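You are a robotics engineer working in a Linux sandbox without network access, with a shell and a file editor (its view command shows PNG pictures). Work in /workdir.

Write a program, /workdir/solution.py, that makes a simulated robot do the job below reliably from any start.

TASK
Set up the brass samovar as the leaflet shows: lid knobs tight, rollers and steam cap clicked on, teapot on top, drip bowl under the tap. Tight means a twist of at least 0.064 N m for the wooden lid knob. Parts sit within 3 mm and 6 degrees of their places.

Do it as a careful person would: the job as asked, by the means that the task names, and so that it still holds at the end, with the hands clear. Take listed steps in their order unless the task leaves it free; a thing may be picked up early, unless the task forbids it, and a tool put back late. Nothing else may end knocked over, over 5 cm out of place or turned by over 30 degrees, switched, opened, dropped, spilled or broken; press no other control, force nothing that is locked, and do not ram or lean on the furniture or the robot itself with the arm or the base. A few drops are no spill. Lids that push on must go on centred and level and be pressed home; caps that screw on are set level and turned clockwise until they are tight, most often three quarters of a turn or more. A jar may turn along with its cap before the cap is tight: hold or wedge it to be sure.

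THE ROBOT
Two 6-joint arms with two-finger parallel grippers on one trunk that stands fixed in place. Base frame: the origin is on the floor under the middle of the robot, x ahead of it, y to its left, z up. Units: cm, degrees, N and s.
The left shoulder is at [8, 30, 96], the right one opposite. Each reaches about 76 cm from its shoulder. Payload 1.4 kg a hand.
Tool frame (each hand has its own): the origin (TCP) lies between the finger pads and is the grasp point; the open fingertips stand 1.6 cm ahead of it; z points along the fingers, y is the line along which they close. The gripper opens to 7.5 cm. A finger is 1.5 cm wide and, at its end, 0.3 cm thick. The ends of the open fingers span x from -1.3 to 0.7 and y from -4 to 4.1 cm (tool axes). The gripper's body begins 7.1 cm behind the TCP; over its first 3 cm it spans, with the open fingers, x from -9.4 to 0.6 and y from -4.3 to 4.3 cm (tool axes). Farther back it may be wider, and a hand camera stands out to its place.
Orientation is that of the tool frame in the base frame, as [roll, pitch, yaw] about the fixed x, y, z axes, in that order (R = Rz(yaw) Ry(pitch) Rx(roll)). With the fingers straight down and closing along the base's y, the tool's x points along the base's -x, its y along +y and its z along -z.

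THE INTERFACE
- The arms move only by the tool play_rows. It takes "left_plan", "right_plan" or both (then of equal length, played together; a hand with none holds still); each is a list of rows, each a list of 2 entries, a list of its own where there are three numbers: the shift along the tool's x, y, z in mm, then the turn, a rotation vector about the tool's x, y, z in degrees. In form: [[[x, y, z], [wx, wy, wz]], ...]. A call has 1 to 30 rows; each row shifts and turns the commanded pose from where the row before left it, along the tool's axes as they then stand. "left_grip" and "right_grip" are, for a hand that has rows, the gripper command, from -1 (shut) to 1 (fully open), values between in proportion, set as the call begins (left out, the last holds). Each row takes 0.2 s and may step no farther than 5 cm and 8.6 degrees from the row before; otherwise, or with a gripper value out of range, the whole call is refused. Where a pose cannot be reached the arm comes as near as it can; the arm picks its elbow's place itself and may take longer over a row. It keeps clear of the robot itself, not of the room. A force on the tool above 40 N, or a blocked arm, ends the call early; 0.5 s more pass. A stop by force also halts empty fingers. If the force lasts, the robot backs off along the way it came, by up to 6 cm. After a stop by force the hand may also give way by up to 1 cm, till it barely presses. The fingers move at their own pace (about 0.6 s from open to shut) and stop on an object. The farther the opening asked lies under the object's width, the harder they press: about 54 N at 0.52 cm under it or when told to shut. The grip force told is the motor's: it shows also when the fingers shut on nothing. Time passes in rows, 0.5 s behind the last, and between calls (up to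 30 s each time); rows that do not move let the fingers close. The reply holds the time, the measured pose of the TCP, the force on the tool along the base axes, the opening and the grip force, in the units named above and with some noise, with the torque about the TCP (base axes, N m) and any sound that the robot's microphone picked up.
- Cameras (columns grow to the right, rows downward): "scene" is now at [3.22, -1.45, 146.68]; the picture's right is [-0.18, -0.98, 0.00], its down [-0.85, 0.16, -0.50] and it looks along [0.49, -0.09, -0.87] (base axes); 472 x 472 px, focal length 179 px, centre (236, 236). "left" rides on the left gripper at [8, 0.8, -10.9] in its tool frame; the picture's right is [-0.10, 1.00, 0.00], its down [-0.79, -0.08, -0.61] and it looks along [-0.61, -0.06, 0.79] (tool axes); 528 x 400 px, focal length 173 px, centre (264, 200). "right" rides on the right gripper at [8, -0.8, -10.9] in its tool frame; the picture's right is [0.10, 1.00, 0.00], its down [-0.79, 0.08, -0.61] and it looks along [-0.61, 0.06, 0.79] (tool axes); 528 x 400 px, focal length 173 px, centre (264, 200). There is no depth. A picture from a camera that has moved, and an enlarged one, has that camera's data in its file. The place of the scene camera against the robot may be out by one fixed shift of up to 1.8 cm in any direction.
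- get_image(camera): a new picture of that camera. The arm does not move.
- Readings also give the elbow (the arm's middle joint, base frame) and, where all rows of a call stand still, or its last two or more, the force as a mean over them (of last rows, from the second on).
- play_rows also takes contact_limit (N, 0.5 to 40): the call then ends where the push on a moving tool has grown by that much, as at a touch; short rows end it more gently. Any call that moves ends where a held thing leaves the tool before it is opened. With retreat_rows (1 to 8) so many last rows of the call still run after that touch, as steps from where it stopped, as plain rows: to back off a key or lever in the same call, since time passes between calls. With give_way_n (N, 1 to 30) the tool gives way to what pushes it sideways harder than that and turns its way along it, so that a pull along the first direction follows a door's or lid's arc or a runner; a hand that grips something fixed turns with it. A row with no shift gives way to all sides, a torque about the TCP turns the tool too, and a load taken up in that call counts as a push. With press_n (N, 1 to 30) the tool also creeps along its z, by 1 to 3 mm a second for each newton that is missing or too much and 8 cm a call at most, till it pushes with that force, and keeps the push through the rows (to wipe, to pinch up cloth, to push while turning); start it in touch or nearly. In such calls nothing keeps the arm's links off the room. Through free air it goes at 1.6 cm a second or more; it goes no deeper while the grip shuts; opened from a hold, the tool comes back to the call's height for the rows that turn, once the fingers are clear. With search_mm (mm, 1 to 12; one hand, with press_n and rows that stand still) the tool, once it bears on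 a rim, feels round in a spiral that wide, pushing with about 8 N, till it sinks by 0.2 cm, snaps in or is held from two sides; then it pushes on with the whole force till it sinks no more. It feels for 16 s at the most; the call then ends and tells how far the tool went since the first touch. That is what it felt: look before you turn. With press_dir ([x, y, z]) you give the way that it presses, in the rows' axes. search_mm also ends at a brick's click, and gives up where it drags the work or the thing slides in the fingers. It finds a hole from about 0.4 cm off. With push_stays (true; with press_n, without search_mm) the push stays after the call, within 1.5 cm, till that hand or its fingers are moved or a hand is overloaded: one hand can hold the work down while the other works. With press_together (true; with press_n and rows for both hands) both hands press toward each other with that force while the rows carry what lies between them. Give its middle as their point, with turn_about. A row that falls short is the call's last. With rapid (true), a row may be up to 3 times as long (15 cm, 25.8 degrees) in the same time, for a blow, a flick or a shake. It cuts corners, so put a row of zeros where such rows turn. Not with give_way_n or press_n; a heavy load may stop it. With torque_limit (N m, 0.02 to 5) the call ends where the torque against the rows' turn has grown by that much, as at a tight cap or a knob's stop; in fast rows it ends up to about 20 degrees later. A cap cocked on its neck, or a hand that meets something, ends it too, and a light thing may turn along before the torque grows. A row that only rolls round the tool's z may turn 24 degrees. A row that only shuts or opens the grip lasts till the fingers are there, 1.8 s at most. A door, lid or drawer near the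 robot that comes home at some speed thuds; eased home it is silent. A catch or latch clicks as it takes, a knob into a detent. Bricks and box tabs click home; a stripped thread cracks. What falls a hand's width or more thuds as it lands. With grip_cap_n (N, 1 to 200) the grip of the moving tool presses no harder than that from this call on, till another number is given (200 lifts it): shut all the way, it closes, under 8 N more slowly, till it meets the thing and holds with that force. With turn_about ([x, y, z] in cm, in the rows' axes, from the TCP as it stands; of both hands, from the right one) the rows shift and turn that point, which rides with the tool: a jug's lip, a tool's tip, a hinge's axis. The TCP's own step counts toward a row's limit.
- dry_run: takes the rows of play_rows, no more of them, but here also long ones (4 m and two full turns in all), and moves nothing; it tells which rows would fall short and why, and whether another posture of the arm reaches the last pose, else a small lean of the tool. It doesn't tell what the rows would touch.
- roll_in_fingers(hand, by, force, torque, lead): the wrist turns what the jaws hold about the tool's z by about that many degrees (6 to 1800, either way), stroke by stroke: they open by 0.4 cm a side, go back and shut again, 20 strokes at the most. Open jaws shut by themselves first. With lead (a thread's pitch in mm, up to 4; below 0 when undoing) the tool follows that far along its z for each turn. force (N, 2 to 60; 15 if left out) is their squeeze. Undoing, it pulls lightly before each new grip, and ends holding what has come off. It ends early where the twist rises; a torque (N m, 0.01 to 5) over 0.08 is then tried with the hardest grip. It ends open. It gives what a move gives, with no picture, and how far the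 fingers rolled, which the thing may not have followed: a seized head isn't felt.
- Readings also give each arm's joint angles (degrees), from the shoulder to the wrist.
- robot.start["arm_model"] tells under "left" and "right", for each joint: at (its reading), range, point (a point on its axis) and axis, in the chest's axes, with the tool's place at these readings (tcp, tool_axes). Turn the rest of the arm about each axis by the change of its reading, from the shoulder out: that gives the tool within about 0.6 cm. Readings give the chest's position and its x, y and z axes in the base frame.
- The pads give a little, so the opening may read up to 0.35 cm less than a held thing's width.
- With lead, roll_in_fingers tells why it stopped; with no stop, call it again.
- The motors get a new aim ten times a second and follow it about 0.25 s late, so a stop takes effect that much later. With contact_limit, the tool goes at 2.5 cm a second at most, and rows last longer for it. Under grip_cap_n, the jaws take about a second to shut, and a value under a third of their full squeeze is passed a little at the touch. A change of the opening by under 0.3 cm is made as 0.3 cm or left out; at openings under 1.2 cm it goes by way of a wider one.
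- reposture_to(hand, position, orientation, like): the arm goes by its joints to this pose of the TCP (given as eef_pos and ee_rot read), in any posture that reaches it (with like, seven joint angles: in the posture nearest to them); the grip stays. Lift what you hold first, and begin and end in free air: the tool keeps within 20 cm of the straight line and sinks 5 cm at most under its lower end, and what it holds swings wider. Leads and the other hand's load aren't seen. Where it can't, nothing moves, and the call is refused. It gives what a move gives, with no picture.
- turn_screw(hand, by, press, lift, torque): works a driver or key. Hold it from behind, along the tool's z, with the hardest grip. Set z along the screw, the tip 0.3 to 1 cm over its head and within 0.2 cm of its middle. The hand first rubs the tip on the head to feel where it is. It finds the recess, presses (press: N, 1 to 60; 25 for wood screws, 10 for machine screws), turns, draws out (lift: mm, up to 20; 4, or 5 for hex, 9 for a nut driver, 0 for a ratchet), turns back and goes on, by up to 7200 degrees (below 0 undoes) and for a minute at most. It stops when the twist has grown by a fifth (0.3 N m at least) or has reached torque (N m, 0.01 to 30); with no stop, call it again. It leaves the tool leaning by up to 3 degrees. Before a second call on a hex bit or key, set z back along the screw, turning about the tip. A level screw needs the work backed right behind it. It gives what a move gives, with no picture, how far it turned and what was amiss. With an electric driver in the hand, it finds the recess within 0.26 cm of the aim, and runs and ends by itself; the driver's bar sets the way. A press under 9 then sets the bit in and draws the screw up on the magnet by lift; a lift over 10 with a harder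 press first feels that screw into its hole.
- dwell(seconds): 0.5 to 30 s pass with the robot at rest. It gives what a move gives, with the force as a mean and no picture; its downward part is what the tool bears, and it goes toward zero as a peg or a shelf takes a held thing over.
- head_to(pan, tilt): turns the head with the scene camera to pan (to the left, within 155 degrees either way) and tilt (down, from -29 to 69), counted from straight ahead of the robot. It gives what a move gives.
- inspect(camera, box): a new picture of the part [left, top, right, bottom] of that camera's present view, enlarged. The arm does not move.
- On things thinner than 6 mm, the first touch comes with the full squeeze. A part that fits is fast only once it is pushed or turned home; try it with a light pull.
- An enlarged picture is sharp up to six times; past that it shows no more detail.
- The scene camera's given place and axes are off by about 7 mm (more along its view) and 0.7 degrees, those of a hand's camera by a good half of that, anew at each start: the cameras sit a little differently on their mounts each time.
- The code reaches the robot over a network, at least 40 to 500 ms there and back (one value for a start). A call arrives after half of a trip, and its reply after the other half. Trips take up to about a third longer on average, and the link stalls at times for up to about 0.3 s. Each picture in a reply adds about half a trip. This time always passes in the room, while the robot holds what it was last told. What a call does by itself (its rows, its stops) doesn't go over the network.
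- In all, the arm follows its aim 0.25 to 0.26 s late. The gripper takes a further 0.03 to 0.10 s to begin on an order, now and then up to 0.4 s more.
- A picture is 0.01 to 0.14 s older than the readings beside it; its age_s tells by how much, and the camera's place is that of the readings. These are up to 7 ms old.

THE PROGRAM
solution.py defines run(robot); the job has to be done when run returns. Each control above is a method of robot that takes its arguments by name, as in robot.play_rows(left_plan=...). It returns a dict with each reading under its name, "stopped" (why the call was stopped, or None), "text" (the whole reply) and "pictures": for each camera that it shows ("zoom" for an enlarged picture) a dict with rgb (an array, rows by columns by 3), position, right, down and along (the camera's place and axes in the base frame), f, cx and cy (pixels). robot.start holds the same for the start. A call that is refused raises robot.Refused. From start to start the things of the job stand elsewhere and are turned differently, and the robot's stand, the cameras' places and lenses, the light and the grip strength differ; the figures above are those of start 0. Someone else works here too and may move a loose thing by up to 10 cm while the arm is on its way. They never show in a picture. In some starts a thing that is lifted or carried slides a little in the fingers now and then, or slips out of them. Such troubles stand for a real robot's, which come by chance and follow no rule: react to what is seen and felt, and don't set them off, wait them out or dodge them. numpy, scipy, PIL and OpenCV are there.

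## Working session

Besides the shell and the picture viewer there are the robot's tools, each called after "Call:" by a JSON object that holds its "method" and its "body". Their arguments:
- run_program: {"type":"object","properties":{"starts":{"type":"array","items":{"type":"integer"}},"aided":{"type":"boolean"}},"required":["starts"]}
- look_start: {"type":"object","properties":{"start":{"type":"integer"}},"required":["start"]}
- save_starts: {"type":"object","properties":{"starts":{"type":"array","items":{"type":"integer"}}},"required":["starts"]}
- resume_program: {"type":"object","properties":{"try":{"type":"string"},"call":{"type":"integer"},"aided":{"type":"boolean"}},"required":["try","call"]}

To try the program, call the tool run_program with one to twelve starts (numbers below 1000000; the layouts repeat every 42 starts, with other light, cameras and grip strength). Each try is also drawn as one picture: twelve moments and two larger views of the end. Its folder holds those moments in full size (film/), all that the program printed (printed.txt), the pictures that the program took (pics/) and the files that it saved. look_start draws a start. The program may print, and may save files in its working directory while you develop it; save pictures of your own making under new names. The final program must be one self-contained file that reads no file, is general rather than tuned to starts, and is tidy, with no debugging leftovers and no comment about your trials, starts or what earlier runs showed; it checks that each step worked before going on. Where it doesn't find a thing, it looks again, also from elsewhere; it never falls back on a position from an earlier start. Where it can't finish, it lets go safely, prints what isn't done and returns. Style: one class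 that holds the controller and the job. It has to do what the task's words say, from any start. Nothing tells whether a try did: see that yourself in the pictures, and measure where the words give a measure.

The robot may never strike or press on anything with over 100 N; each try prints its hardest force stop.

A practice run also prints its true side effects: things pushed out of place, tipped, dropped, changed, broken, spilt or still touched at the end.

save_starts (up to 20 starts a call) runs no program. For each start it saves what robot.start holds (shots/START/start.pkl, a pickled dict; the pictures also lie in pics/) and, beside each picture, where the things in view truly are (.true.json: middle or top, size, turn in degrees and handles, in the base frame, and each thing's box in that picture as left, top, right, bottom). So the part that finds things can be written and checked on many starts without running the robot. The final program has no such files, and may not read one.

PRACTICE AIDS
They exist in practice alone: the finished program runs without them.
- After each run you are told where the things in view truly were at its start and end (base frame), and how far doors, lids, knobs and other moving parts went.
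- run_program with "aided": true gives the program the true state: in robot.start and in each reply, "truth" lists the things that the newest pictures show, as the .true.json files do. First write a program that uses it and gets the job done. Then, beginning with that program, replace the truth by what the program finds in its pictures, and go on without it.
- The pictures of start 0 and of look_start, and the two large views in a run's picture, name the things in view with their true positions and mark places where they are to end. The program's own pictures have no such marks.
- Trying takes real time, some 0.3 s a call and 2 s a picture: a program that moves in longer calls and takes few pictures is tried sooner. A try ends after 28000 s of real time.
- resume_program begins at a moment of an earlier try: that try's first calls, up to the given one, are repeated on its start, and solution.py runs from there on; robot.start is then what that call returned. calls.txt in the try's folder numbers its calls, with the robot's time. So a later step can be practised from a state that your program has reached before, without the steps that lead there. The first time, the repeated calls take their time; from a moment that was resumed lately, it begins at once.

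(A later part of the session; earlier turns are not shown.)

View /workdir/runs/042_start9/film.png

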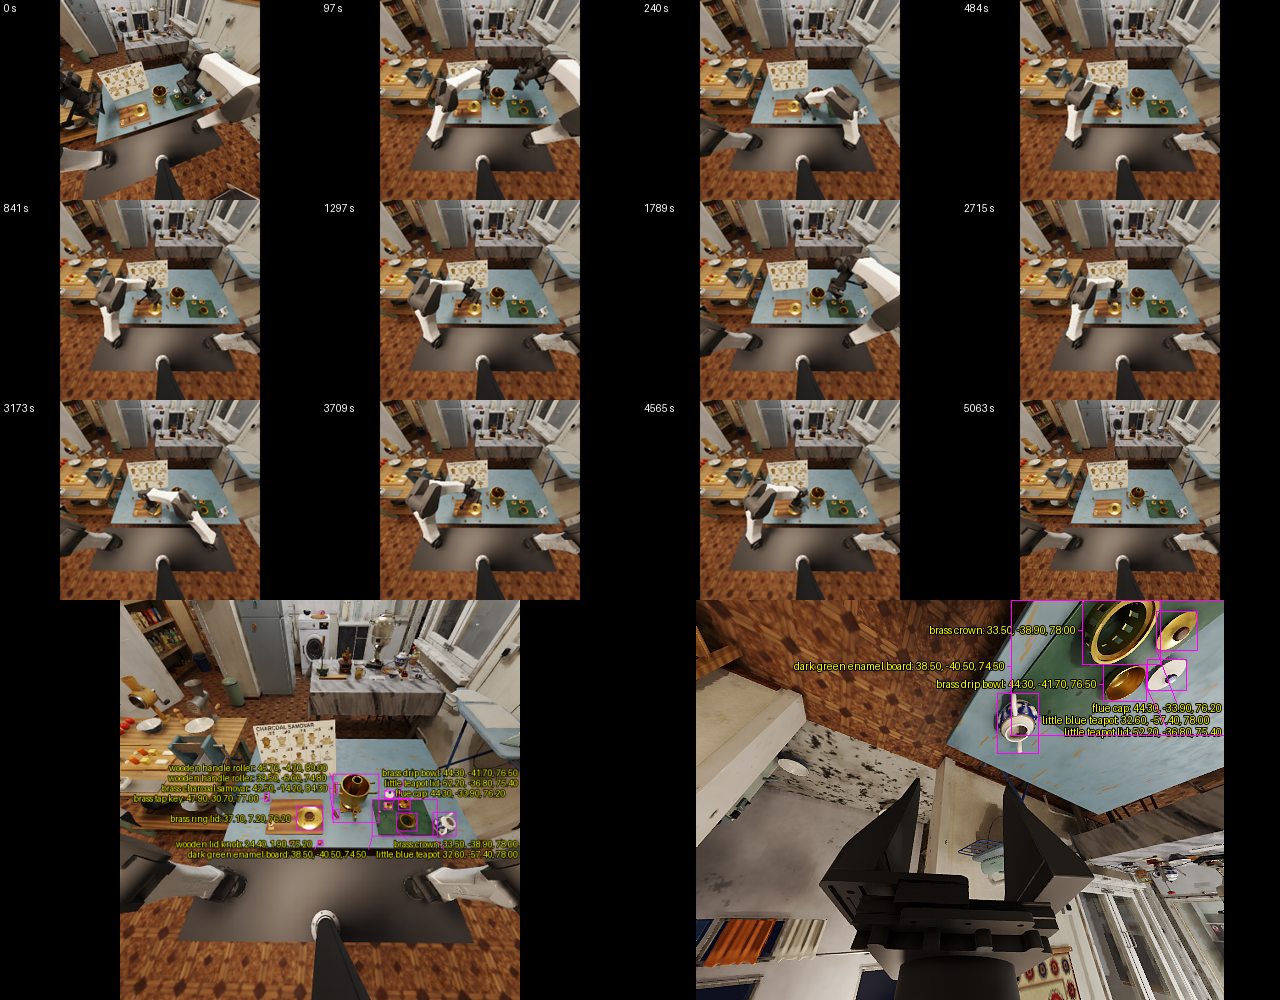

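```bash
cd /workdir; cat src/i_plan.py; sed -n 108,130p runs/042_start9/calls.txt | cut -c1-150; ls runs/042_start9/pics | sed -n 1,200p | tr '\n' ' ' | cut -c1-2500
```

```text
    # ------------------------------------------------------------ planning

    def obstacles(self, *but):
        """A search tree over the surfaces of all that stands on the table."""
        things = [self.samovar, self.leaflet] + [part for part in self.parts if part not in but
                                                 and not any(part.carried_by(arm.hand) for arm in self.arms)]
        stand = apply(self.boards[0].T, CUTTING_BOARD.surface[CUTTING_BOARD.surface[:, 2] > 1])
        return cKDTree(np.vstack([apply(thing.world, thing.shape.surface) for thing in things] + [stand]))

    def gaps(self, points, radii, tree):
        """How far spheres are from the things, the furniture and the robot's trunk (2 cm at most).

        Fingertips may brush the table and the boards.
        """
        length, half = TABLE_SIZE[0], TABLE_SIZE[1] / 2
        local = apply(inv(self.table.T), points)
        local[..., 1] = abs(local[..., 1])
        gaps = [box_distance(local, (0, 0, -60), (length, half, 0)), box_distance(local, (0, half + 6, -60), (length, 200, 28)),
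                box_distance(points, (-8, -42, 0), (18, 42, 89.5)), box_distance(points, (-12, -8, 0), (6, 8, 160))]
        gaps += [box_distance(apply(inv(board.T), points), (*-BOARD_HALF, -9), (*BOARD_HALF, 1)) for board in self.boards]
        gaps = np.min(gaps, 0) + 0.1
        for chosen in (radii < 1.1, radii >= 1.1):
            if chosen.any():
                found = tree.query(points[:, chosen], distance_upper_bound=radii[chosen].max() + 2)[0]
                gaps[:, chosen] = np.minimum(gaps[:, chosen], found)
        return np.minimum(gaps - radii, 2)

    def clearance(self, arm, q, width, tree):
        """The least gap at each posture: of the fingers, and of the rest of the arm."""
        gaps, count = self.gaps(*arm.spheres(q, width), tree), 2 * len(arm.FINGER_SPHERES)
        return gaps[:, :count].min(1), gaps[:, count:].min(1)

    def apart(self, arm, q, posture=None):
        """How far the arm keeps from the other, as that stands or at the posture, beyond what the robot asks for."""
        other, thinned = self.other(arm), np.r_[0:2 * len(arm.FINGER_SPHERES):4, 2 * len(arm.FINGER_SPHERES) - 1, -29:0]
        points, radii = arm.spheres(q, arm.width)
        centres, sizes = other.spheres((other.q if posture is None else posture)[None], other.width)
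        gaps = norm(points[:, thinned, None] - centres[0, thinned], axis=-1) - sizes[thinned] - radii[thinned, None]
        return gaps.min((1, 2)) - 2

    def path_clearance(self, arm, path, tree):
        """The least gap at each posture, of the arm and what it holds."""
        gaps = *self.clearance(arm, path, arm.width, tree), self.apart(arm, path)
        if arm.held:
            surface, T = arm.held.shape.surface, arm.place(path) @ arm.held.T
            points = surface[::len(surface) // 100 + 1] @ T[:, :3, :3].swapaxes(1, 2) + T[:, None, :3, 3]
            gaps += (self.gaps(points, np.zeros(points.shape[1]), tree).min(1),)
        return np.min(gaps, 0)

    def route(self, arm, goal):
        """The corners of a clear way to the goal's joint angles; ways grow at random from both ends till two meet."""
        tree, ends = self.obstacles(), np.array([arm.q, goal])
        near, margin, ways = self.path_clearance(arm, ends, tree), 1.7, ([ends[:1]], [ends[1:]])

        def clear(a, b):
            path = np.linspace(a, b, int(abs(b - a).max() / 1.5) + 3)
            needed = np.minimum((near - 0.3 + abs(path[:, None] - ends).max(-1) / 12).min(1), margin)
            return all((self.path_clearance(arm, path[k::4], tree) >= needed[k::4]).all() for k in (2, 0, 1, 3) if k < len(path))

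        if clear(*ends):
            return [goal]
        for k in range(1500):
            own, others, margin = ways[k % 2], ways[1 - k % 2], np.interp(k, (150, 700), (1.7, 1.0))
            way = own[RANDOM.integers(len(own))] if k % 3 else own[0]
            toward = way[-1] + (others[0][0] - way[-1]) * max(RANDOM.uniform(-0.3, 0.6), 0)
            shift = (RANDOM.normal(size=3) / 2.5 + Z * RANDOM.random()) * min(6 + k / 10, 16)
            q = arm.reach(shifted(arm.place(toward), shift)) + RANDOM.normal(size=6) * np.r_[0, 0, 0, 1, 1, 2] * min(k / 10, 12)
            if arm.room(q) > 3 and clear(way[-1], q):
                own.append(np.vstack([way, q]))
                rest = min(others, key=lambda other: abs(other[-1] - q).max())
                if clear(q, rest[-1]):
                    corners = list(np.vstack([own[-1], rest[::-1]])[::-1 if k % 2 else 1])
                    for i in range(len(corners) - 2, 0, -1):
                        if clear(corners[i - 1], corners[i + 1]):
                            del corners[i]
                    return corners[1:]
        raise Failed(f'no clear way for the {arm.name} arm')

    def reach_costs(self, arm, tools, widths, offsets, tree, leeway=0.0):
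        """The cost of bringing the tool to each of the poses by way of the offsets; infinite where it can't."""
        q = np.array([arm.reach(shifted(tools, offset)) for offset in [np.zeros(3), *offsets]])
        room = arm.room(q).min(0)
        stretch = np.maximum(56 - np.nan_to_num(q[..., 2]).min(0), 0) / 14
        costs = np.where(room > 6 - 15 * leeway, 3 * np.maximum(1 - room / 20, 0) ** 2 + stretch ** 2, np.inf)
        for k, posture in enumerate(q):
            left = np.isfinite(costs)
            if left.any():
                fingers, rest = self.clearance(arm, posture[left], widths[left], tree)
                tight = np.maximum(1 - fingers / 0.5, 0) ** 2 + 2 * np.maximum(1 - rest / 1.2, 0) ** 2 + 0.5 - rest / 4
                costs[left] += np.where((fingers > -0.03 - leeway) & (rest > -leeway), tight * (0.2 if k else 1), np.inf)
        low = np.maximum(TABLE_HEIGHT + 8 - (tools @ np.r_[8, 0, -10.9, 1])[:, 2], 0)
        lean = np.interp(tools[:, 2, 2], (-1, -0.55, 0.2), (0, 0.22, 4.3))
        return costs + lean + tools[:, 2, 1] ** 2 + low / 4 + np.maximum(low - 4.5, 0)

    def pressing(self, arm, q):
        """The way to press a part home at this posture, and how hard the arm can press that way.

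        The push leans to the samovar's foot, lest that tip, and along the fingers where the wrist needs it.
        """
        tool = arm.place(q)
        down = unit((self.samovar.T[:3, 3] - apply(tool, Z)) * [0.5, 0.5, 1])
        ways = [unit(down + k * tool[:3, 2] * [1, 1, 0]) for k in (0, 0.12, 0.24)]
        way = max(ways, key=lambda way: min(arm.strength(q, way), CLICK_FORCE))
        return way, arm.strength(q, way)

    def weakness(self, arm, tools, costs):
        """The further cost of poses at which the arm may be too weak to make a part click."""
        strengths = [self.pressing(arm, q)[1] if cost < 12 else 0 for q, cost in zip(arm.reach(tools), costs)]
        return np.maximum(CLICK_FORCE - np.array(strengths), 0) / 2

    def hold_costs(self, kind, T, offsets, wanted=True, clicks=False):
        """For each arm and hold of a part at T: the cost, and the tool's pose, of the best of its twins."""
        tools = T @ kind.twins @ kind.tools[:, None]
        surface = apply(T, kind.shape.surface)
        tree = cKDTree(np.vstack([self.scene.data[norm(self.scene.data - T[:3, 3], axis=1) < 35], surface]))
        widths = np.repeat([grip.opening for grip in kind.grips], len(kind.twins)).reshape(tools.shape[:2])
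        costs = np.full((2,) + widths.shape, np.inf)
        for arm, cost, chosen in zip(self.arms, costs, np.broadcast_to(wanted, costs.shape[:2])):
            chosen = chosen[:, None] & (tools[..., 2, 2] < 0.15)
            cost[chosen] = self.reach_costs(arm, tools[chosen], widths[chosen], offsets, tree)
            if clicks:
                cost[chosen] += self.weakness(arm, tools[chosen], cost[chosen])
        return costs.min(2), tools[np.arange(len(tools)), costs.argmin(2)]

    def free_spots(self, part):
        """Places on free and level ground where the part may be put down."""
        x, y = self.samovar.T[:2, 3]
        spots = np.stack(np.meshgrid(np.arange(26, 54.), y + np.arange(-24, 32.), 0), -1).reshape(-1, 3)
        spots[:, 2], reach = self.floor(spots), part.shape.reach
        foot = 0.75 * reach + 1
        free = self.scene.query(spots + Z)[0] - reach
        good = ((self.floor(spots, foot) == self.floor(spots, -foot)) & (free > 1.2)
                & (apply(inv(self.table.T), spots)[:, 0] > reach + 3))
        chosen = []
        for spot in spots[good][np.argsort((0.04 * norm(spots[:, :2] - [38, 0], axis=1) - np.minimum(free, 5))[good])]:
            if all(norm(spot - other) > 9 for other in chosen):
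                chosen.append(spot)
        return chosen[:4]

    def stops(self, part):
        """Poses in which the part may be put down for a new grip."""
        kind, most = part.kind, max(angle_between(part.T[:3, 2], Z) + 15, part.kind.stops[0])
        return [shifted(kind.resting(tilt, yaw), spot) for spot in self.free_spots(part)
                for tilt in kind.stops if tilt <= most for yaw in kind.yaws(tilt, 30)]

    def plan(self, part, seat=None):
        """The next leg of a part's best way to its seat, or anywhere: cost, arm, hold, tool at the start, and the stop or None."""
        kind, lift, self.scene = part.kind, [LIFT * Z], self.obstacles(part)
        start, tools = self.hold_costs(kind, part.T, lift)
        start += np.array([grip.cost for grip in kind.grips]) + part.setbacks
        end = np.min([self.hold_costs(kind, T, way, clicks=seat.fixing == 'click')[0] + cost
                      for T, way, cost in self.goals(seat)], 0) if seat else 0
        totals, stops = [start + end], [None]
        if seat and totals[0].min() > 3.5 and np.isfinite(start.min()):
            stops += self.stops(part)
            middle = np.array([self.hold_costs(kind, T, lift)[0] for T in stops[1:]]).reshape(-1, *start.shape)
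            onward = (middle + end).min((1, 2), initial=np.inf) + 3
            second = (middle + onward[:, None, None]).min(0, initial=np.inf)
            onward = np.minimum(onward, (middle + second).min((1, 2), initial=np.inf) + 3)
            totals += list(start + middle + onward[:, None, None])
        stop, side, hold = np.unravel_index(np.argmin(totals), np.shape(totals))
        return np.min(totals), self.arms[side], hold, tools[side, hold], stops[stop]

    def held_costs(self, arm, poses, offsets):
        """The cost of bringing what the arm holds to each of the poses."""
        widths = np.full(len(poses), arm.grasp.opening)
        return self.reach_costs(arm, poses @ inv(arm.held.T), widths, offsets, self.obstacles(), 0.3)

    def best_twin(self, arm, goals):
        """Of the poses that look like those of the goals, the one to which the held part is best brought, and the way."""
        twins = arm.held.kind.twins
        costs = np.array([self.held_costs(arm, T @ twins, way) + cost for T, way, cost in goals])
        if not np.isfinite(costs.min()):
            arm.chances = 0
            raise Failed(f'the {arm.held.kind.name} lies badly in the fingers')
        goal, twin = np.unravel_index(costs.argmin(), costs.shape)
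        return goals[goal][0] @ twins[twin], goals[goal][1]

    def easy_stop(self, arm):
        """Where the held part is best put down: on free ground, and as nearly at rest as the hand can get it."""
        part, self.scene = arm.held, self.obstacles()
        poses = (spins(np.arange(0, 360, 20))[:, None] @ joint((0, 0, 0), 1, np.arange(90, 230, 4)) @ part.T).reshape(-1, 4, 4)
        tilts = np.degrees(np.arccos(poses[:, 2, 2].clip(-1, 1)))
        lean = np.min([abs(tilts - tilt) + 20 * k for k, tilt in enumerate(part.kind.stops)], 0)
        poses[:, :2, 3] = -poses[:, :2, :3] @ part.shape.middle
        poses[:, 2, 3] = -(poses[:, 2, :3] @ part.shape.surface.T).min(1)
        for rise in (0, 1):
            stops = np.vstack([shifted(poses, spot + rise * Z) for spot in self.free_spots(part)])
            costs = self.held_costs(arm, stops, [LIFT * Z]) + np.resize(lean, len(stops)) / 2
            if np.isfinite(costs.min()):
                return stops[costs.argmin()]
        raise Failed(f'there is no place to put the {part.kind.name} down')

    def stroke(self, knob):
        """The best arm to turn a knob, and the tool's poses along its clockwise stroke, seen from the knob's seat."""
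        tree, place, best = self.obstacles(knob), pose(self.goal(knob.seat)[:3, 3]), (np.inf, None, None)
        outward = unit((knob.middle - knob.parent.middle) * [1, 1, 0])
        for arm, pitch in itertools.product(self.arms, range(30, 75, 5)):
            tools = spins(np.arange(360, 0, -5)) @ TURNING.tool(pitch, 1)
            costs = self.reach_costs(arm, place @ tools, np.full(72, TURNING.opening), [], tree)
            lean, bend = np.nan_to_num(arm.reach(place @ tools)[:, 1:3]).T
            costs += np.maximum(70 - bend, 0) / 30
            for start, length in itertools.product(range(72), (7, 10, 13, 16)):
                steps = np.arange(start, start + length) % 72
                cost = costs[steps].max() + np.ptp(lean[steps]) / 15 + abs(tools[steps, :3, 1] @ outward).min()
                best = min(best, (cost + pitch / 120 + 30 / length, arm, tools[steps]), key=first)
        if not best[1]:
            raise Failed(f'there is no room to turn the {knob.seat.name}')
        return best[1:]

    def carrier(self, seat):
        return next((part for part in self.parts if part.kind is seat.carrier), self.samovar)

    def ways(self, seat):
        return seat.ways @ self.samovar.T[:3, :3].T

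    def goal(self, seat):
        """Where a part belongs. The play of those that are stacked is not let add up."""
        T = self.carrier(seat).world @ seat.T
        if not seat.T[:2, 3].any():
            T[:2, 3] = (T[:2, 3] + self.samovar.T[:2, 3]) / 2
        return pose(T[:3, 3], self.samovar.T[:3, :3]) if seat.kind.period else T

    def goals(self, seat):
        """The poses in which a part may be let go on its seat, each with a way there and a cost."""
        return [(self.goal(seat) @ upright((0, 0, 0), yaw), way, 1.5 * bool(yaw) + abs(yaw) / 40)
                for yaw in (0, *seat.askew) for way in self.ways(seat)]
108 193.5 s get_image
109 194.0 s inspect
110 196.9 s play_rows
111 199.0 s play_rows
112 200.6 s play_rows
113 201.8 s play_rows
114 204.1 s play_rows
115 210.9 s play_rows
116 215.7 s play_rows
117 216.5 s reposture_to
118 224.3 s play_rows
119 227.9 s play_rows
120 228.0 s get_image
121 228.5 s inspect
122 228.7 s inspect
123 233.6 s play_rows
124 233.7 s get_image
125 234.1 s inspect
126 236.8 s play_rows
127 236.9 s inspect
128 237.8 s inspect
129 238.7 s reposture_to
130 240.1 s play_rows
000_left.json 000_left.png 000_right.json 000_right.png 000_scene.json 000_scene.png 008_scene.json 008_scene.png 009_zoom.json 009_zoom.png 010_zoom.json 010_zoom.png 011_zoom.json 011_zoom.png 012_zoom.json 012_zoom.png 013_zoom.json 013_zoom.png 014_zoom.json 014_zoom.png 015_zoom.json 015_zoom.png 016_zoom.json 016_zoom.png 017_zoom.json 017_zoom.png 018_zoom.json 018_zoom.png 021_zoom.json 021_zoom.png 023_zoom.json 023_zoom.png 024_left.json 024_left.png 030_zoom.json 030_zoom.png 032_zoom.json 032_zoom.png 033_right.json 033_right.png 039_left.json 039_left.png 040_zoom.json 040_zoom.png 041_zoom.json 041_zoom.png 043_left.json 043_left.png 044_zoom.json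 044_zoom.png 047_zoom.json 047_zoom.png 052_zoom.json 052_zoom.png 055_left.json 055_left.png 056_zoom.json 056_zoom.png 060_right.json 060_right.png 061_zoom.json 061_zoom.png 062_zoom.json 062_zoom.png 065_zoom.json 065_zoom.png 066_zoom.json 066_zoom.png 071_zoom.json 071_zoom.png 072_zoom.json 072_zoom.png 078_zoom.json 078_zoom.png 079_zoom.json 079_zoom.png 087_zoom.json 087_zoom.png 088_zoom.json 088_zoom.png 1001_left.json 1001_left.png 1002_zoom.json 1002_zoom.png 1009_left.json 1009_left.png 1010_zoom.json 1010_zoom.png 1011_zoom.json 1011_zoom.png 1018_right.json 1018_right.png 1019_zoom.json 1019_zoom.png 1021_zoom.json 1021_zoom.png 1027_zoom.json 1027_zoom.png 1029_right.json 1029_right.png 1030_zoom.json 1030_zoom.png 103_zoom.json 103_zoom.png 1044_left.json 1044_left.png 1045_zoom.json 1045_zoom.png 1046_zoom.json 1046_zoom.png 1048_left.json 1048_left.png 1049_zoom.json 1049_zoom.png 104_zoom.json 104_zoom.png 1051_zoom.json 1051_zoom.png 1056_zoom.json 1056_zoom.png 1059_left.json 1059_left.png 105_zoom.json 105_zoom.png 1060_zoom.json 1060_zoom.png 1068_left.json 1068_left.png 1069_zoom.json 1069_zoom.png 106_zoom.json 106_zoom.png 1070_zoom.json 1070_zoom.png 1076_right.json 1076_right.png 1077_zoom.json 1077_zoom.png 1079_zoom.json 1079_zoom.png 1086_zoom.json 1086_zoom.png 1088_right.json 1088_right.png 1089_zoom.json 1089_zoom.png 1101_left.json 1101_left.png 1102_zoom.json 1102_zoom.png 1103_zoom.json 1103_zoom.png 1105_left.json 1105_left.png 1106_zoom.json 1106_zoom.png 1108_zoom.json 1108_zoom.png 1112_zoom.json 1112_zoom.png 1114_left.json 1114_left.png 1115_zoom.json 1115_zoom.png 1124_zoom.json 1124_zoom.png 1129_zoom.json 1129_zoom.png 1130_zoom.json 1130_zoom.png 1132_left.json 1132_left.png 1133_zoom.json 1133_zoom.png 1134_zoom.json 1134_zoom.png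 1136_left.json 113
```

```bash
cd /workdir; cat src/c_parts.py; cat src/f_head.py | head -120
```

```text
# ---------------------------------------------------------------- the things of the job
# A part's origin is the middle of its foot. The samovar's tap and the lid's vent point along -x.

def samovar_shape():
    shape = Shape(0.3).box((-5.42, 5.42), (-5.42, 5.42), (1.3, 1.9))
    shape.lathe([(4.4, 1.9), (4.4, 2.58), (2.78, 3.24), (2.78, 5.28), (2.95, 5.84), (5.22, 6.66), (6.55, 8.49),
                 (6.76, 12.04), (6.58, 15.35), (6.12, 16.86), (6.53, 17.13), (6.53, 17.23), (5.92, 17.23), (5.92, 9),
                 (2.18, 9), (2.18, 20.5), (1.88, 20.64), (1.81, 20.64), (1.81, 9)])
    for sx, sy in itertools.product((-1, 1), repeat=2):
        xs = (2.61 * sx, 3.05 * sx)
        shape.box(xs, (5.6 * sy, 10.08 * sy), (14.11, 14.67))
        shape.box(xs, (9.73 * sy, 10.08 * sy), (14.67, 15.37)).box(xs, (8.73 * sy, 9.08 * sy), (14.67, 15.37))
    shape.lathe([(0, 6.86), (0.72, 6.86), (1.08, 7.3), (1.08, 9.64), (0.65, 9.64), (0.65, 7.4)], (-9.82, 0, 0))
    shape.tube([(-6, 0, 8.22), (-9.2, 0, 8.22)], 0.62)
    return shape.tube([(-10.8, 0, 8.22), (-12.02, 0, 8.22), (-12.4, 0, 7.57), (-12.87, 0, 6.06)], 0.47)


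def lid_shape():
    shape = Shape(0.25).lathe([(5.4, 0), (5.64, 0), (5.64, 0.5), (6.6, 0.5), (6.6, 0.8), (4.5, 1.1), (2.7, 1.3),
                               (2.7, 2.21), (2.59, 2.44), (2.27, 2.44), (2.27, 0.6), (5.4, 0.6)])
    shape.spacing = 0.13
    for y in (-4.61, 4.61):
        shape.lathe([(0.23, 1.1), (0.23, 1.96), (0.16, 2.06), (0, 2.06)], (0, y, 0))
    return shape.lathe([(0.4, 1.1), (0.4, 1.75), (0.32, 1.87), (0, 1.87)], (-4.63, 0, 0))


def key_shape():
    shape = Shape(0.15).lathe([(0, 0), (0.34, 0), (0.47, 0.27), (0.47, 2.1), (0.84, 2.1), (0.84, 2.29), (0.36, 2.53),
                               (0.25, 3.4), (0, 3.4)])
    a = np.arange(13) * np.pi / 6
    for y, z in ((-0.92, 4.07), (0.92, 4.07), (0, 5.2)):
        shape.tube(np.c_[0 * a, y + 0.7 * np.cos(a), z + 0.7 * np.sin(a)], 0.21)
    return shape


def teapot_shape():
    shape = Shape(0.25).lathe([(0, 0), (2.65, 0), (2.65, 0.62), (3.9, 1.8), (4.33, 2.98), (3.7, 5.07), (2.3, 5.98),
                               (2.52, 6.58), (2.56, 6.8), (2.2, 6.8), (2.1, 6.1), (3.8, 3), (0, 0.5)])
    handle = (3.25, 5.09), (5.3, 5.61), (6.32, 5.48), (7.08, 4.02), (6.26, 3.13), (4.22, 2.16)
    shape.tube([(0, -y, z) for y, z in handle], 0.4)
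    return shape.tube([(0, 3.86, 2.41), (0, 5.43, 3.5), (0, 6.07, 5.32), (0, 7.32, 6.66)], 0.56)


def cutting_board_shape():
    shape = Shape(0.5).box((-9.95, 9.95), (-13.95, 13.95), (0.05, 0.92)).box((-8, -3), (9.85, 12.65), (1, 1.4))
    shape.spacing = 0.25
    return shape.lathe([(1.3, 1.4), (1.3, 2.6), (0.6, 2.6), (0.6, 1.4)], (-5.5, 11.25, 0))


# A finger's cross-sections in the tool frame: z, from x, to x, from y, to y.
FINGER_SECTIONS = np.array([(-5, -7.78, 0.58, 0.29, 2.28), (-3.2, -4.84, 0.56, 0.21, 1.54), (-1.3, -2.91, 0.54, 0, 0.75),
                            (1.15, -1.02, 0.55, 0, 0.28), (1.6, -0.5, 0.47, 0, 0.26)])


def finger_spheres():
    spheres = []
    for z in (1.46, 1.1, 0.6, 0, -0.7, -1.5, -2.5, -3.7, -5.1):
        x0, x1, y0, y1 = (np.interp(z, FINGER_SECTIONS[:, 0], column) for column in FINGER_SECTIONS.T[1:])
        r = (y1 - y0) / 2
        spheres += [(x, y0 + r, z, r) for x in np.linspace(x0 + r, x1 - r, 5)]
    return np.array(spheres)


def finger_shape(side):
    shape = Shape(0.2)
    for pair in zip(FINGER_SECTIONS, FINGER_SECTIONS[1:]):
        shape.block([(x, side * y, s[0]) for s in pair for x in s[1:3] for y in s[3:]])
    c = shape.creases
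    shape.creases = c[((abs(c[:, 5]) > 0.1) | (c[:, 2] > 1.59)) & (c[:, 12] > 0)]
    return shape


SAMOVAR, CUTTING_BOARD = samovar_shape(), cutting_board_shape()
BOARD_HALF = np.array([10, 14])
GREEN_BOARD = Shape(0.5).box((-9.92, 9.92), (-13.92, 13.92), (0.05, 0.92))
TABLE_SIZE, TABLE_HEIGHT = np.array([80.0, 121.6]), 74.0
TABLE = Shape(1.5).box((0, TABLE_SIZE[0]), (-TABLE_SIZE[1] / 2, TABLE_SIZE[1] / 2), (-3, -0.12))
LEAFLET = Shape(1).block([(x, y, z) for x, z in ((0, 0), (15.3, 26.5), (19.3, 0)) for y in (-21, 21)])
FINGERS = finger_shape(-1), finger_shape(1)
PALM = Shape(3).box((-10, 1), (-6.2, 6.2), (-9.3, -5), False).box((-7.4, -1.4), (-3, 3), (-21, -9), False)
FOREARM = Shape(5).block([(x, y, z + k) for x, z in ((-3, 0), (27, 6)) for y in (-4, 4) for k in (-4, 4)], False)
WRIST = Shape(5).box((0, 11), (-3.5, 3.5), (-3.5, 10), False)


class Grip:
    """A way to pinch a part: where, along which line, how wide it is there and how far up the fingers.

    Where there is little to take hold of, the fingertips sink a little further, till they touch.
    """

    def __init__(self, middle, closing, width, depth=1.1, spare=1.5, cost=0.0, sink=0.0):
        self.middle, self.closing, self.width = np.array(middle, float), closing, width
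        self.depth, self.opening, self.cost, self.sink = depth, min(width + spare, 7.5), cost, sink

    def tool(self, pitch, side):
        """The tool's pose in the part's frame, leaning by the pitch from the part's axis."""
        y = side * self.closing
        R = turn(-pitch * y) @ np.c_[np.cross(y, -Z), y, -Z]
        return pose(self.middle, R) @ pose((0.03, 0, -self.depth))


class Kind:
    """A kind of part.

    rests are the tilts at which it is usually found, falls those at which it may lie after a fall, and stops
    those at which it may be let go, the best first. period is the turn about its axis that leaves it the
    same (0: any). A hold is a grip with a pose of the tool; twins are moves that leave the part the same.
    """

    def __init__(self, name, colour, shape, grips, rests=(0,), falls=(), stops=(0,), period=0, reversible=False):
        self.name, self.colour, self.shape, self.period, self.reversible = name, colour, shape, period, reversible
        self.rests, self.falls, self.stops = rests, falls, stops
        self.lead = shape.middle if reversible else np.zeros(3)
        self.twins = spins(np.arange(0, 360, period or 15))
        if reversible:
            self.twins = np.vstack([self.twins, turned(np.eye(4), 180 * X, shape.middle) @ self.twins])
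        pitches = np.arange(-180, 180, 7.5) if len(rests + falls) > 1 else np.arange(-30, 91, 5) + rests[0]
        holds = [(grip, spin @ grip.tool(pitch, side)) for grip in grips for pitch in pitches
                 for spin in spins(np.arange(0, 360, 15) if period == 360 else [0])
                 for side in ((1, -1) if grip.middle[:2].any() else (1,))]
        self.grips, self.tools = [grip for grip, _ in holds], np.array([tool for _, tool in holds])

    def resting(self, tilt, yaw):
        """Its pose at rest, with its middle over the origin."""
        R = turn(Z * yaw) @ turn(Y * tilt)
        return pose((R @ -self.shape.middle) * [1, 1, 0] - Z * (self.shape.cloud @ R[2]).min(), R)

    def nearest(self, T, other):
        """Of the poses that look like T, the one that is turned least from the other."""
        T = min(T @ self.twins, key=lambda twin: norm(rotvec(twin @ inv(other))))
        return T if self.period else pose(T[:3, 3], turn(swing(other[:3, 2], T[:3, 2])) @ other[:3, :3])

    def yaws(self, tilt, step):
        """The turns that make it look different at this tilt."""
        return np.arange(0, (self.period or 1) if tilt % 180 == 0 else 180 if self.reversible else 360, step)


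def lathe(spacing, *profile):
    return Shape(spacing).lathe(profile)


ROLLER = Kind('handle roller', 'wood', lathe(
    0.15, (0, 0), (0.22, 0), (0.22, 0.6), (0.68, 0.6), (0.85, 1.7), (0.85, 4.6), (0.68, 5.7), (0.22, 5.7),
    (0.22, 6.3), (0, 6.3)), [Grip((0, 0, 3.15), Y, 1.7, 1.15)], rests=(90,), stops=(90,), reversible=True)
KEY = Kind('tap key', 'brass', key_shape(), [
    Grip((0, 0, 4.6), X, 0.42, 0.6, 2), Grip((0, 0, 4.07), Y, 3.66, 0.4, cost=0.7),
    Grip((0, 0, 4.07), Y, 3.66, 1.25, cost=2, sink=0.2), Grip((0, 0, 1.1), Y, 1.25, spare=1.2, cost=1)],
    rests=(99, 0), stops=(99,), period=180)
LID = Kind('ring lid', 'brass', lid_shape(), [Grip((0, 0, 2.15), Y, 5.4)], period=360)
KNOB = Kind('lid knob', 'wood', lathe(
    0.1, (0.25, 0), (0.77, 0), (0.77, 0.29), (0.56, 0.5), (0.98, 0.85), (1.1, 1.83), (0.85, 2.27), (0, 2.42)),
    [Grip((0, 0, 1.5), Y, 2.15, spare=1)], rests=(0, 87, 180), stops=(0, 87))
TURNING = Grip((0, 0, 2.0), Y, 2.15, 1.0, 1.0)
STEAM_CAP = Kind('steam cap', 'brass', lathe(0.1, (0.4, 0), (0.75, 0), (0.75, 1), (0.52, 1.39), (0, 1.5)),
                 [Grip((0, 0, 0.9), Y, 1.5)], rests=(0, 90), falls=(180,), stops=(0, 90))
FLUE_CAP = Kind('flue cap', 'brass', lathe(
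    0.13, (0, 0), (1.65, 0), (1.65, 0.6), (2.26, 0.6), (2.26, 0.85), (1.25, 1.15), (0.4, 1.4), (0.4, 1.62), (0.77, 1.65),
    (0.77, 2.22), (0.55, 2.44), (0, 2.5)), [Grip((0, 0, 2.15), Y, 1.55), Grip((0, 0, 0.72), Y, 4.5, 0.8, cost=2)],
    falls=(137,), stops=(0, 60))
CROWN = Kind('crown', 'brass', lathe(
    0.25, (2.75, 0), (2.96, 0), (2.96, 4.46), (3.68, 5.21), (3.68, 6), (3.33, 6), (3.33, 5.34), (2.75, 5.34), (2.75, 0)),
    [Grip((3.5, 0, 6.15), X, 0.37, spare=0.7, sink=0.25), Grip((0, 0, 1.4), Y, 5.92, 0.9, cost=2)],
    falls=(82, 180), stops=(0, 20, 82))
TEAPOT = Kind('teapot', 'china', teapot_shape(), [Grip((0, 0, 6.7), Y, 5.1)], period=360)
TEAPOT_LID = Kind('teapot lid', 'china', lathe(
    0.13, (0, 0), (2, 0), (2, 0.6), (2.62, 0.6), (2.62, 0.78), (1.31, 1.32), (0.41, 1.46), (0.41, 1.85), (0.71, 1.9),
    (0.71, 2.53), (0.5, 2.72), (0, 2.8)), [Grip((0, 0, 2.3), Y, 1.42), Grip((0, 0, 0.69), Y, 5.22, 0.8, cost=2)],
    falls=(137,), stops=(0, 60))
BOWL = Kind('drip bowl', 'brass', lathe(
    0.2, (0, 0), (1.7, 0), (1.7, 0.25), (2.67, 1.45), (2.9, 3), (2.71, 3), (2.47, 1.5), (1.5, 0.35), (0, 0.35)),
    [Grip((0, 0, 2.6), Y, 5.8), Grip((2.78, 0, 2.8), X, 0.2, cost=0.5)], falls=(180,), stops=(0, 60, 100))
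KINDS = (LID, TEAPOT, CROWN, BOWL, TEAPOT_LID, FLUE_CAP, ROLLER, ROLLER, KEY, KNOB, KNOB, STEAM_CAP)


# ---------------------------------------------------------------- the controller and the job

class Failed(Exception):
    """A step did not work out."""


class Missing(Failed):
    """A part is nowhere to be seen."""


class Seat:
    """The place of a part on its carrier.

    rims are the heights over that place at which the part enters something. A way is the offsets that
    it passes on coming there. A part stands proud until it is fixed, and is guided if the seat centres it.
    The limits are those of its misfit. Setting it shakes some kinds of parts that were set before.
    askew are other turns at which it may go in, to be turned to its place afterwards.
    """

    def __init__(self, name, kind, carrier, T, rims, fixing=None, ways=None, guided=True, shakes=(), askew=()):
        self.name, self.kind, self.carrier, self.T, self.rims, self.fixing = name, kind, carrier, T, rims, fixing
        self.ways = np.array(ways or [[Z * (rims[0] + 1.5)]])
        self.guided, self.shakes, self.askew = guided, shakes, askew
        self.proud = {'screw': 0.27, 'click': 0.1, None: 0.0}[fixing]
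        self.limits = np.array([0.5, 0.5, 12] if fixing else [0.35, 0.26, 4.5])


LIFT, HOVER = 4.0, 0.6  # cm over a grip's place, and over a rim
OFF_CENTRE, MISTURN = 0.18, 3  # cm and degrees by which a part may be off its place
CLICK_FORCE = 26  # N
THREAD, TIGHT_DRAG = 1080, 0.6  # a knob's degrees till it is down, and the cm that it drags the hand when tight
TRIES = 20  # for each seat
UNDER_TAP = [1.8 * Z - np.outer(np.linspace(5, 0, 5), turn(Z * yaw)[0]) for yaw in (0, -45, 45, -90, 90)]
SEATS = [Seat('left roller', ROLLER, None, pose((-3.15, 9.4, 15), turn(Y * 90)), [1.0], 'click'),
         Seat('right roller', ROLLER, None, pose((-3.15, -9.4, 15), turn(Y * 90)), [1.0], 'click'),
         Seat('tap key', KEY, None, pose((-9.82, 0, 7.6)), [2.1], shakes=(BOWL,), askew=(-55, -28, 28, 55)),
         Seat('ring lid', LID, None, pose((0, 0, 16.6)), [3.5, 0.65], askew=(-56, -28, 28, 56)),
         Seat('left knob', KNOB, LID, pose((0, 4.61, 1.08)), [1.0], 'screw'),
         Seat('right knob', KNOB, LID, pose((0, -4.61, 1.08)), [1.0], 'screw'),
         Seat('steam cap', STEAM_CAP, LID, pose((-4.63, 0, 1.08)), [0.8], 'click', shakes=(LID, KEY)),
         Seat('flue cap', FLUE_CAP, None, pose((0, 0, 19.96)), [0.68]),
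         Seat('crown', CROWN, LID, pose((0, 0, 1.07)), [3.8, 1.35], shakes=(LID,)),
         Seat('teapot', TEAPOT, CROWN, pose((0, 0, 5.28)), [0.75], guided=False),
         Seat('teapot lid', TEAPOT_LID, TEAPOT, pose((0, 0, 6.2)), [0.6], shakes=(TEAPOT,)),
         Seat('drip bowl', BOWL, None, pose((-12.9, 0, 0)), [0.0], ways=UNDER_TAP, guided=False,
              shakes=(KEY, LID, TEAPOT, TEAPOT_LID))]


class SamovarJob:
    """Holds what is known of the robot and the table, and does the job.

    fallen are the kinds of parts that may lie in odd ways. begun are the seats to which a part has been
    brought, and fixed those on which one has clicked or been put on its thread.
    """

    def __init__(self, robot):
        self.robot = robot
        self.arms = Arm('left'), Arm('right')
        self.head = Frame(np.eye(4), parent=Frame(np.eye(4)))
        self.fixtures, self.boards, self.parts, self.refuted, self.casts, self.heard = [], [], [], [], {}, ''
        self.fallen, self.begun, self.fixed = set(), set(), set()
        self.take(robot.start)
        self.first_readings = {arm: arm.readings for arm in self.arms}

    def other(self, arm):
        return self.arms[arm is self.arms[0]]
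```

```bash
cd /workdir; cat vw.py; python3 vw.py 042_start9 120_ 121_ 122_ 124_ 125_ 14[0-9]_zoom; cat src/h_move.py
```

```text
"""vw.py RUN patterns... : stack saved views into tmp/a.png"""
import sys,glob,os,numpy as np
from PIL import Image
fs=[f for p in sys.argv[2:] for f in sorted(glob.glob(f'/workdir/runs/{sys.argv[1]}/*{p}*.jpg'))]
ims=[Image.open(f) for f in fs];W=1900;x=y=h=0;pos=[]
for i in ims:
    if x+i.width>W:x=0;y+=h;h=0
    pos.append((x,y));x+=i.width;h=max(h,i.height)
M=Image.new('RGB',(max(p[0]+i.width for p,i in zip(pos,ims)),y+h))
for p,i in zip(pos,ims):M.paste(i,p)
if os.path.exists('/workdir/tmp/a.png'):os.remove('/workdir/tmp/a.png')
M.save('/workdir/tmp/a.png');print([os.path.basename(f) for f in fs])
['v1121_sight.jpg', 'v0122_examine.jpg', 'v0125_sight.jpg']

    # ------------------------------------------------------------ moving

    def take(self, reply):
        """Takes in the readings of a reply."""
        self.reply = reply
        self.heard += str(reply.get('heard', ''))
        for arm in self.arms:
            # The joints' readings are rounded; those of the tool refine them.
            q = np.delete(reply[f'{arm.name}_joint angles'], 2)
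            T, weights = arm.links(q)[6], np.array([2, 2, 2, 0.8, 0.8, 0.8])
            R = Rotation.from_euler('xyz', reply[f'{arm.name}_ee_rot'], degrees=True).as_matrix()
            error = weights * np.r_[reply[f'{arm.name}_eef_pos'] - T[:3, 3], rotvec(R @ T[:3, :3].T)]
            J = arm.jacobian(q) * weights[:, None]
            arm.moved_to(q + np.linalg.solve(J.T @ J + np.eye(6), J.T @ error))
            arm.opened_to(reply[f'{arm.name}_grip_width'])

    def resync(self, arm):
        """Commands the arm to stay where it is, so that its command is known again."""
        arm.push, arm.bias = np.zeros(3), np.zeros(6)
        arm.command = np.clip(arm.readings, arm.LOW + 0.5, arm.HIGH - 0.5)
        T = arm.links(arm.command)[6]
        self.take(self.robot.reposture_to(
            hand=arm.name, position=T[:3, 3].tolist(), like=np.insert(arm.command, 2, 0).tolist(),
            orientation=Rotation.from_matrix(T[:3, :3]).as_euler('xyz', degrees=True).tolist()))

    def play(self, arm, commands, opening=None, **options):
        """Sends the joint commands as rows of the tool."""
        commands, rows = np.clip(commands, arm.LOW + 0.5, arm.HIGH - 0.5), []
        for a, b in zip([arm.command, *commands], commands):
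            step = twist(inv(arm.links(a)[6]) @ arm.links(b)[6])
            tools = arm.links(np.linspace(a, b, 2 + int(max(norm(step[:3]) / 4.5, norm(step[3:]) / 7.8))))[6]
            rows += [[(10 * T[:3, 3]).tolist(), rotvec(T).tolist()] for T in inv(tools[:-1]) @ tools[1:]]
        if opening is not None:
            options[f'{arm.name}_grip'] = opening / 3.75 - 1
        for k in range(0, len(rows), 30):
            self.take(self.robot.play_rows(**{f'{arm.name}_plan': rows[k:k + 30]}, **options))
            stop, short = self.reply['stopped'], 'out of reach' in self.reply['text']
            fell = 'thud' in str(self.reply.get('heard'))
            if stop and arm.held and 'left the tool' in stop:
                self.lose(arm)
            if stop or short or fell:
                break
        arm.command = commands[-1]
        lags = abs(arm.command - arm.readings).max() > (2.5 if short else 6 + norm(arm.push))
        if stop or short or fell or lags:
            self.resync(arm)
        if stop or fell or lags:
            raise Failed(stop or ('something has fallen' if fell else f'the {arm.name} arm did not get there'))

    def drive(self, arm, path, opening=None, push=0 * Z, lead=1.0, **options):
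        """Runs along a path of readings, one to a row, leading each joint that moves by its friction.

        The command also bears a push (a vector in N), which grows or fades over the first rows.
        """
        ways = np.sign(np.diff(path, axis=0).round(4))
        pushes = arm.push + np.outer(np.minimum(np.arange(len(path)) / min(3, len(ways)), 1), push - arm.push)
        commands = [q + arm.bias + arm.torques(q, force) / arm.STIFFNESS + way * lead * arm.friction(q)
                    for q, force, way in zip(path, pushes, np.vstack([ways[:1], ways]))]
        arm.push = push
        self.play(arm, commands + commands[-1:], opening, **options)
        return ways[-1]

    def follow(self, arm, corners, pace=3.0, opening=None, push=0 * Z, lead=1.0, free=True):
        """Moves through the corners, easing in and out. In free air, what the joints lag goes into their bias."""
        if np.isnan(corners).any():
            raise Failed(f'out of the {arm.name} arm\'s reach')
        path = [arm.readings]
        for corner in corners:
            a = path[-1]
            b = a + (arm.as_readings(corner) - a) * (abs(corner - arm.true_angles(a)) > 0.03)
            step = twist(inv(arm.links(a)[6]) @ arm.links(b)[6])
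            size = max(norm(step[:3]) / pace, max(norm(step[3:]), abs(b - a).max()) / (2.2 * pace))
            share = np.linspace(0, 1, 4 + int(1.4 * size))[1:, None]
            path += list(a + (b - a) * share ** 2 * (3 - 2 * share))
        way = self.drive(arm, np.array(path), opening, push, lead)
        if free and not push.any():
            lag = abs(way) * np.clip(b - arm.readings - way * (1 - lead) * arm.friction(b), -3, 3)
            scatter = np.clip(lag, -0.6, 0.6)
            arm.bias = np.clip(arm.bias + lag - scatter + 0.2 * scatter * (abs(arm.readings - path[0]) > 0.7), -2.5, 2.5)

    def sweep_arc(self, arm, tools, push=0 * Z):
        """Takes the tool through closely spaced poses, one to a row."""
        corners = arm.reach(np.array(tools))
        if np.isnan(corners).any():
            raise Failed(f'out of the {arm.name} arm\'s reach')
        self.drive(arm, np.array([arm.as_readings(q) for q in corners]), push=push)

    def bear(self, arm, push=0 * Z):
        """Stays in place and pushes with this force."""
        self.follow(arm, [arm.q], 1.5, push=push, free=False)

    def back_off(self, arm, *shifts):
        """Moves the hand away by the shifts, or by as much of them as is in reach."""
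        for share, bend, pull in itertools.product((1, 0.7, 0.4), (38, 0), (0, 0.5, 1)):
            inward = pull * unit((arm.shoulder - arm.hand.T[:3, 3]) * [1, 1, 0])
            corners = np.array([arm.reach(shifted(arm.hand.T, share * shift + inward)) for shift in shifts])
            if arm.room(corners).min() > 1 and corners[:, 2].min() > bend:
                return self.follow(arm, corners, 1.5)
        raise Failed(f'the {arm.name} hand cannot back off')

    def under_tap(self, arm):
        offset = apply(arm.hand.T, Z) - self.goal(SEATS[-1])[:3, 3]
        return norm(offset[:2]) < 7 and offset[2] < 5.5

    def withdraw(self, arm, shift=LIFT * Z):
        """Backs the hand off by the shift; from under the tap it leaves sideways, by the way with the most room."""
        if not self.under_tap(arm):
            return self.back_off(arm, shift)
        tree, rise = self.obstacles(), max(TABLE_HEIGHT + 4.4 - apply(arm.hand.T, Z)[2], 0) * Z

        def room(shifts):
            path = arm.reach(untwist(np.c_[shifts, 0 * shifts]) @ arm.hand.T)
            gaps = self.path_clearance(arm, path, tree) if arm.room(path).min() > 1 else -9
            return np.min(gaps) + np.mean(gaps)

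        self.back_off(arm, rise, max(self.ways(SEATS[-1]) * [1, 1, 0] + rise, key=room)[0])

    def travel(self, arm, tool, opening=None, pace=3.0):
        """Takes the tool to a pose by a clear way."""
        goal = arm.reach(tool)
        if arm.room(goal) < 0.5:
            raise Failed(f'out of the {arm.name} arm\'s reach')
        if self.apart(arm, goal[None]).min() < 1:
            self.park(self.other(arm))
        self.follow(arm, self.route(arm, goal), pace, opening)

    def park(self, arm):
        """Takes the arm to its side, out of the way and out of the head's view."""
        if abs(arm.q - arm.PARKED).max() > 5:
            self.follow(arm, self.route(arm, arm.PARKED), 4)
            self.resync(arm)

    def grip(self, arm, opening, force=200):
        """Moves the fingers, with the arm at ease lest their jolt set a joint slipping."""
        self.drive(arm, np.tile(arm.readings, (2 if opening else 6, 1)), opening, grip_cap_n=force)

    def correction(self, arm, tool, tip, leeway):
        """The joints' turns after which the shoulder alone lowers the tip (tool axes) to its place.

        They are the wrist's, helped by the elbow only where the wrist can't, and keep the tip near its
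        height. leeway tells how many degrees the tool may be off about the base's axes.
        """
        turns, weights, reluctance = np.zeros(6), 1 / np.r_[0.02, 0.02, 0.02, leeway], np.diag([1e3, 0, 4, 0, 0, 0])
        for _ in range(3):
            T, J = arm.place(arm.q + turns), arm.jacobian(arm.q + turns)
            J[:3] += np.radians(np.cross(J[3:].T, T[:3, :3] @ tip)).T
            error = np.r_[apply(tool, tip) - apply(T, tip), rotvec(tool @ inv(T))]
            turns += np.linalg.lstsq(np.vstack([J * weights[:, None], reluctance]),
                                     np.r_[error * weights, -reluctance @ turns], rcond=None)[0]
        rise = J[2, 2:] @ turns[2:]
        return np.r_[0, (np.clip(rise, -0.25, 0.8) - rise) / J[2, 1], turns[2:]]

    def settle(self, arm, tool, tip=Z, within=0.25):
        """Brings the tip (tool axes) near to its place by all joints."""
        for _ in range(3):
            if norm(apply(tool, tip) - apply(arm.hand.T, tip)) > within or norm(rotvec(tool @ inv(arm.hand.T))) > 1.3:
                self.follow(arm, [arm.reach(tool)], 1, lead=0.9)

    def aim(self, arm, tool, tip, leeway=(1.2, 1.2, 1.2), slack=1.0):
        """Trims the wrist so that the shoulder alone will lower the tip to its place; tells if it had to.

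        All joints stick and slip. The fewer of them move, the straighter the last millimetres are.
        Each joint is led a little harder until it has slipped.
        """
        leads, last = np.full(6, 0.8), np.zeros(6)
        for k in range(7):
            error = self.correction(arm, tool, tip, leeway)
            error *= abs(error) > arm.SLIP * (0.55 + 0.06 * k) * slack
            if not error.any():
                return k > 0
            leads = np.where(error * last > 0, leads + 0.3, np.where(error * last < 0, 0.6, leads))
            last, before = error, arm.readings
            self.follow(arm, [arm.q + error], 1, lead=leads, free=False)
            crept = (arm.readings - before) * (error == 0)
            arm.bias = np.clip(arm.bias - crept * (abs(crept) > 0.2), -2.5, 2.5)
        return True

    def lower(self, arm, tool, tip):
        """Lowers the tip to the height of its place by the shoulder alone, or till it bears lightly on something."""
        for lead in (1, 1.35, 1.7):
            drop = (apply(tool, tip) - apply(arm.hand.T, tip))[2]
            if drop < -0.12:
                self.follow(arm, [arm.q + np.eye(6)[1] * drop / arm.jacobian(arm.q)[2, 1]], 0.5, lead=lead, free=False)
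```

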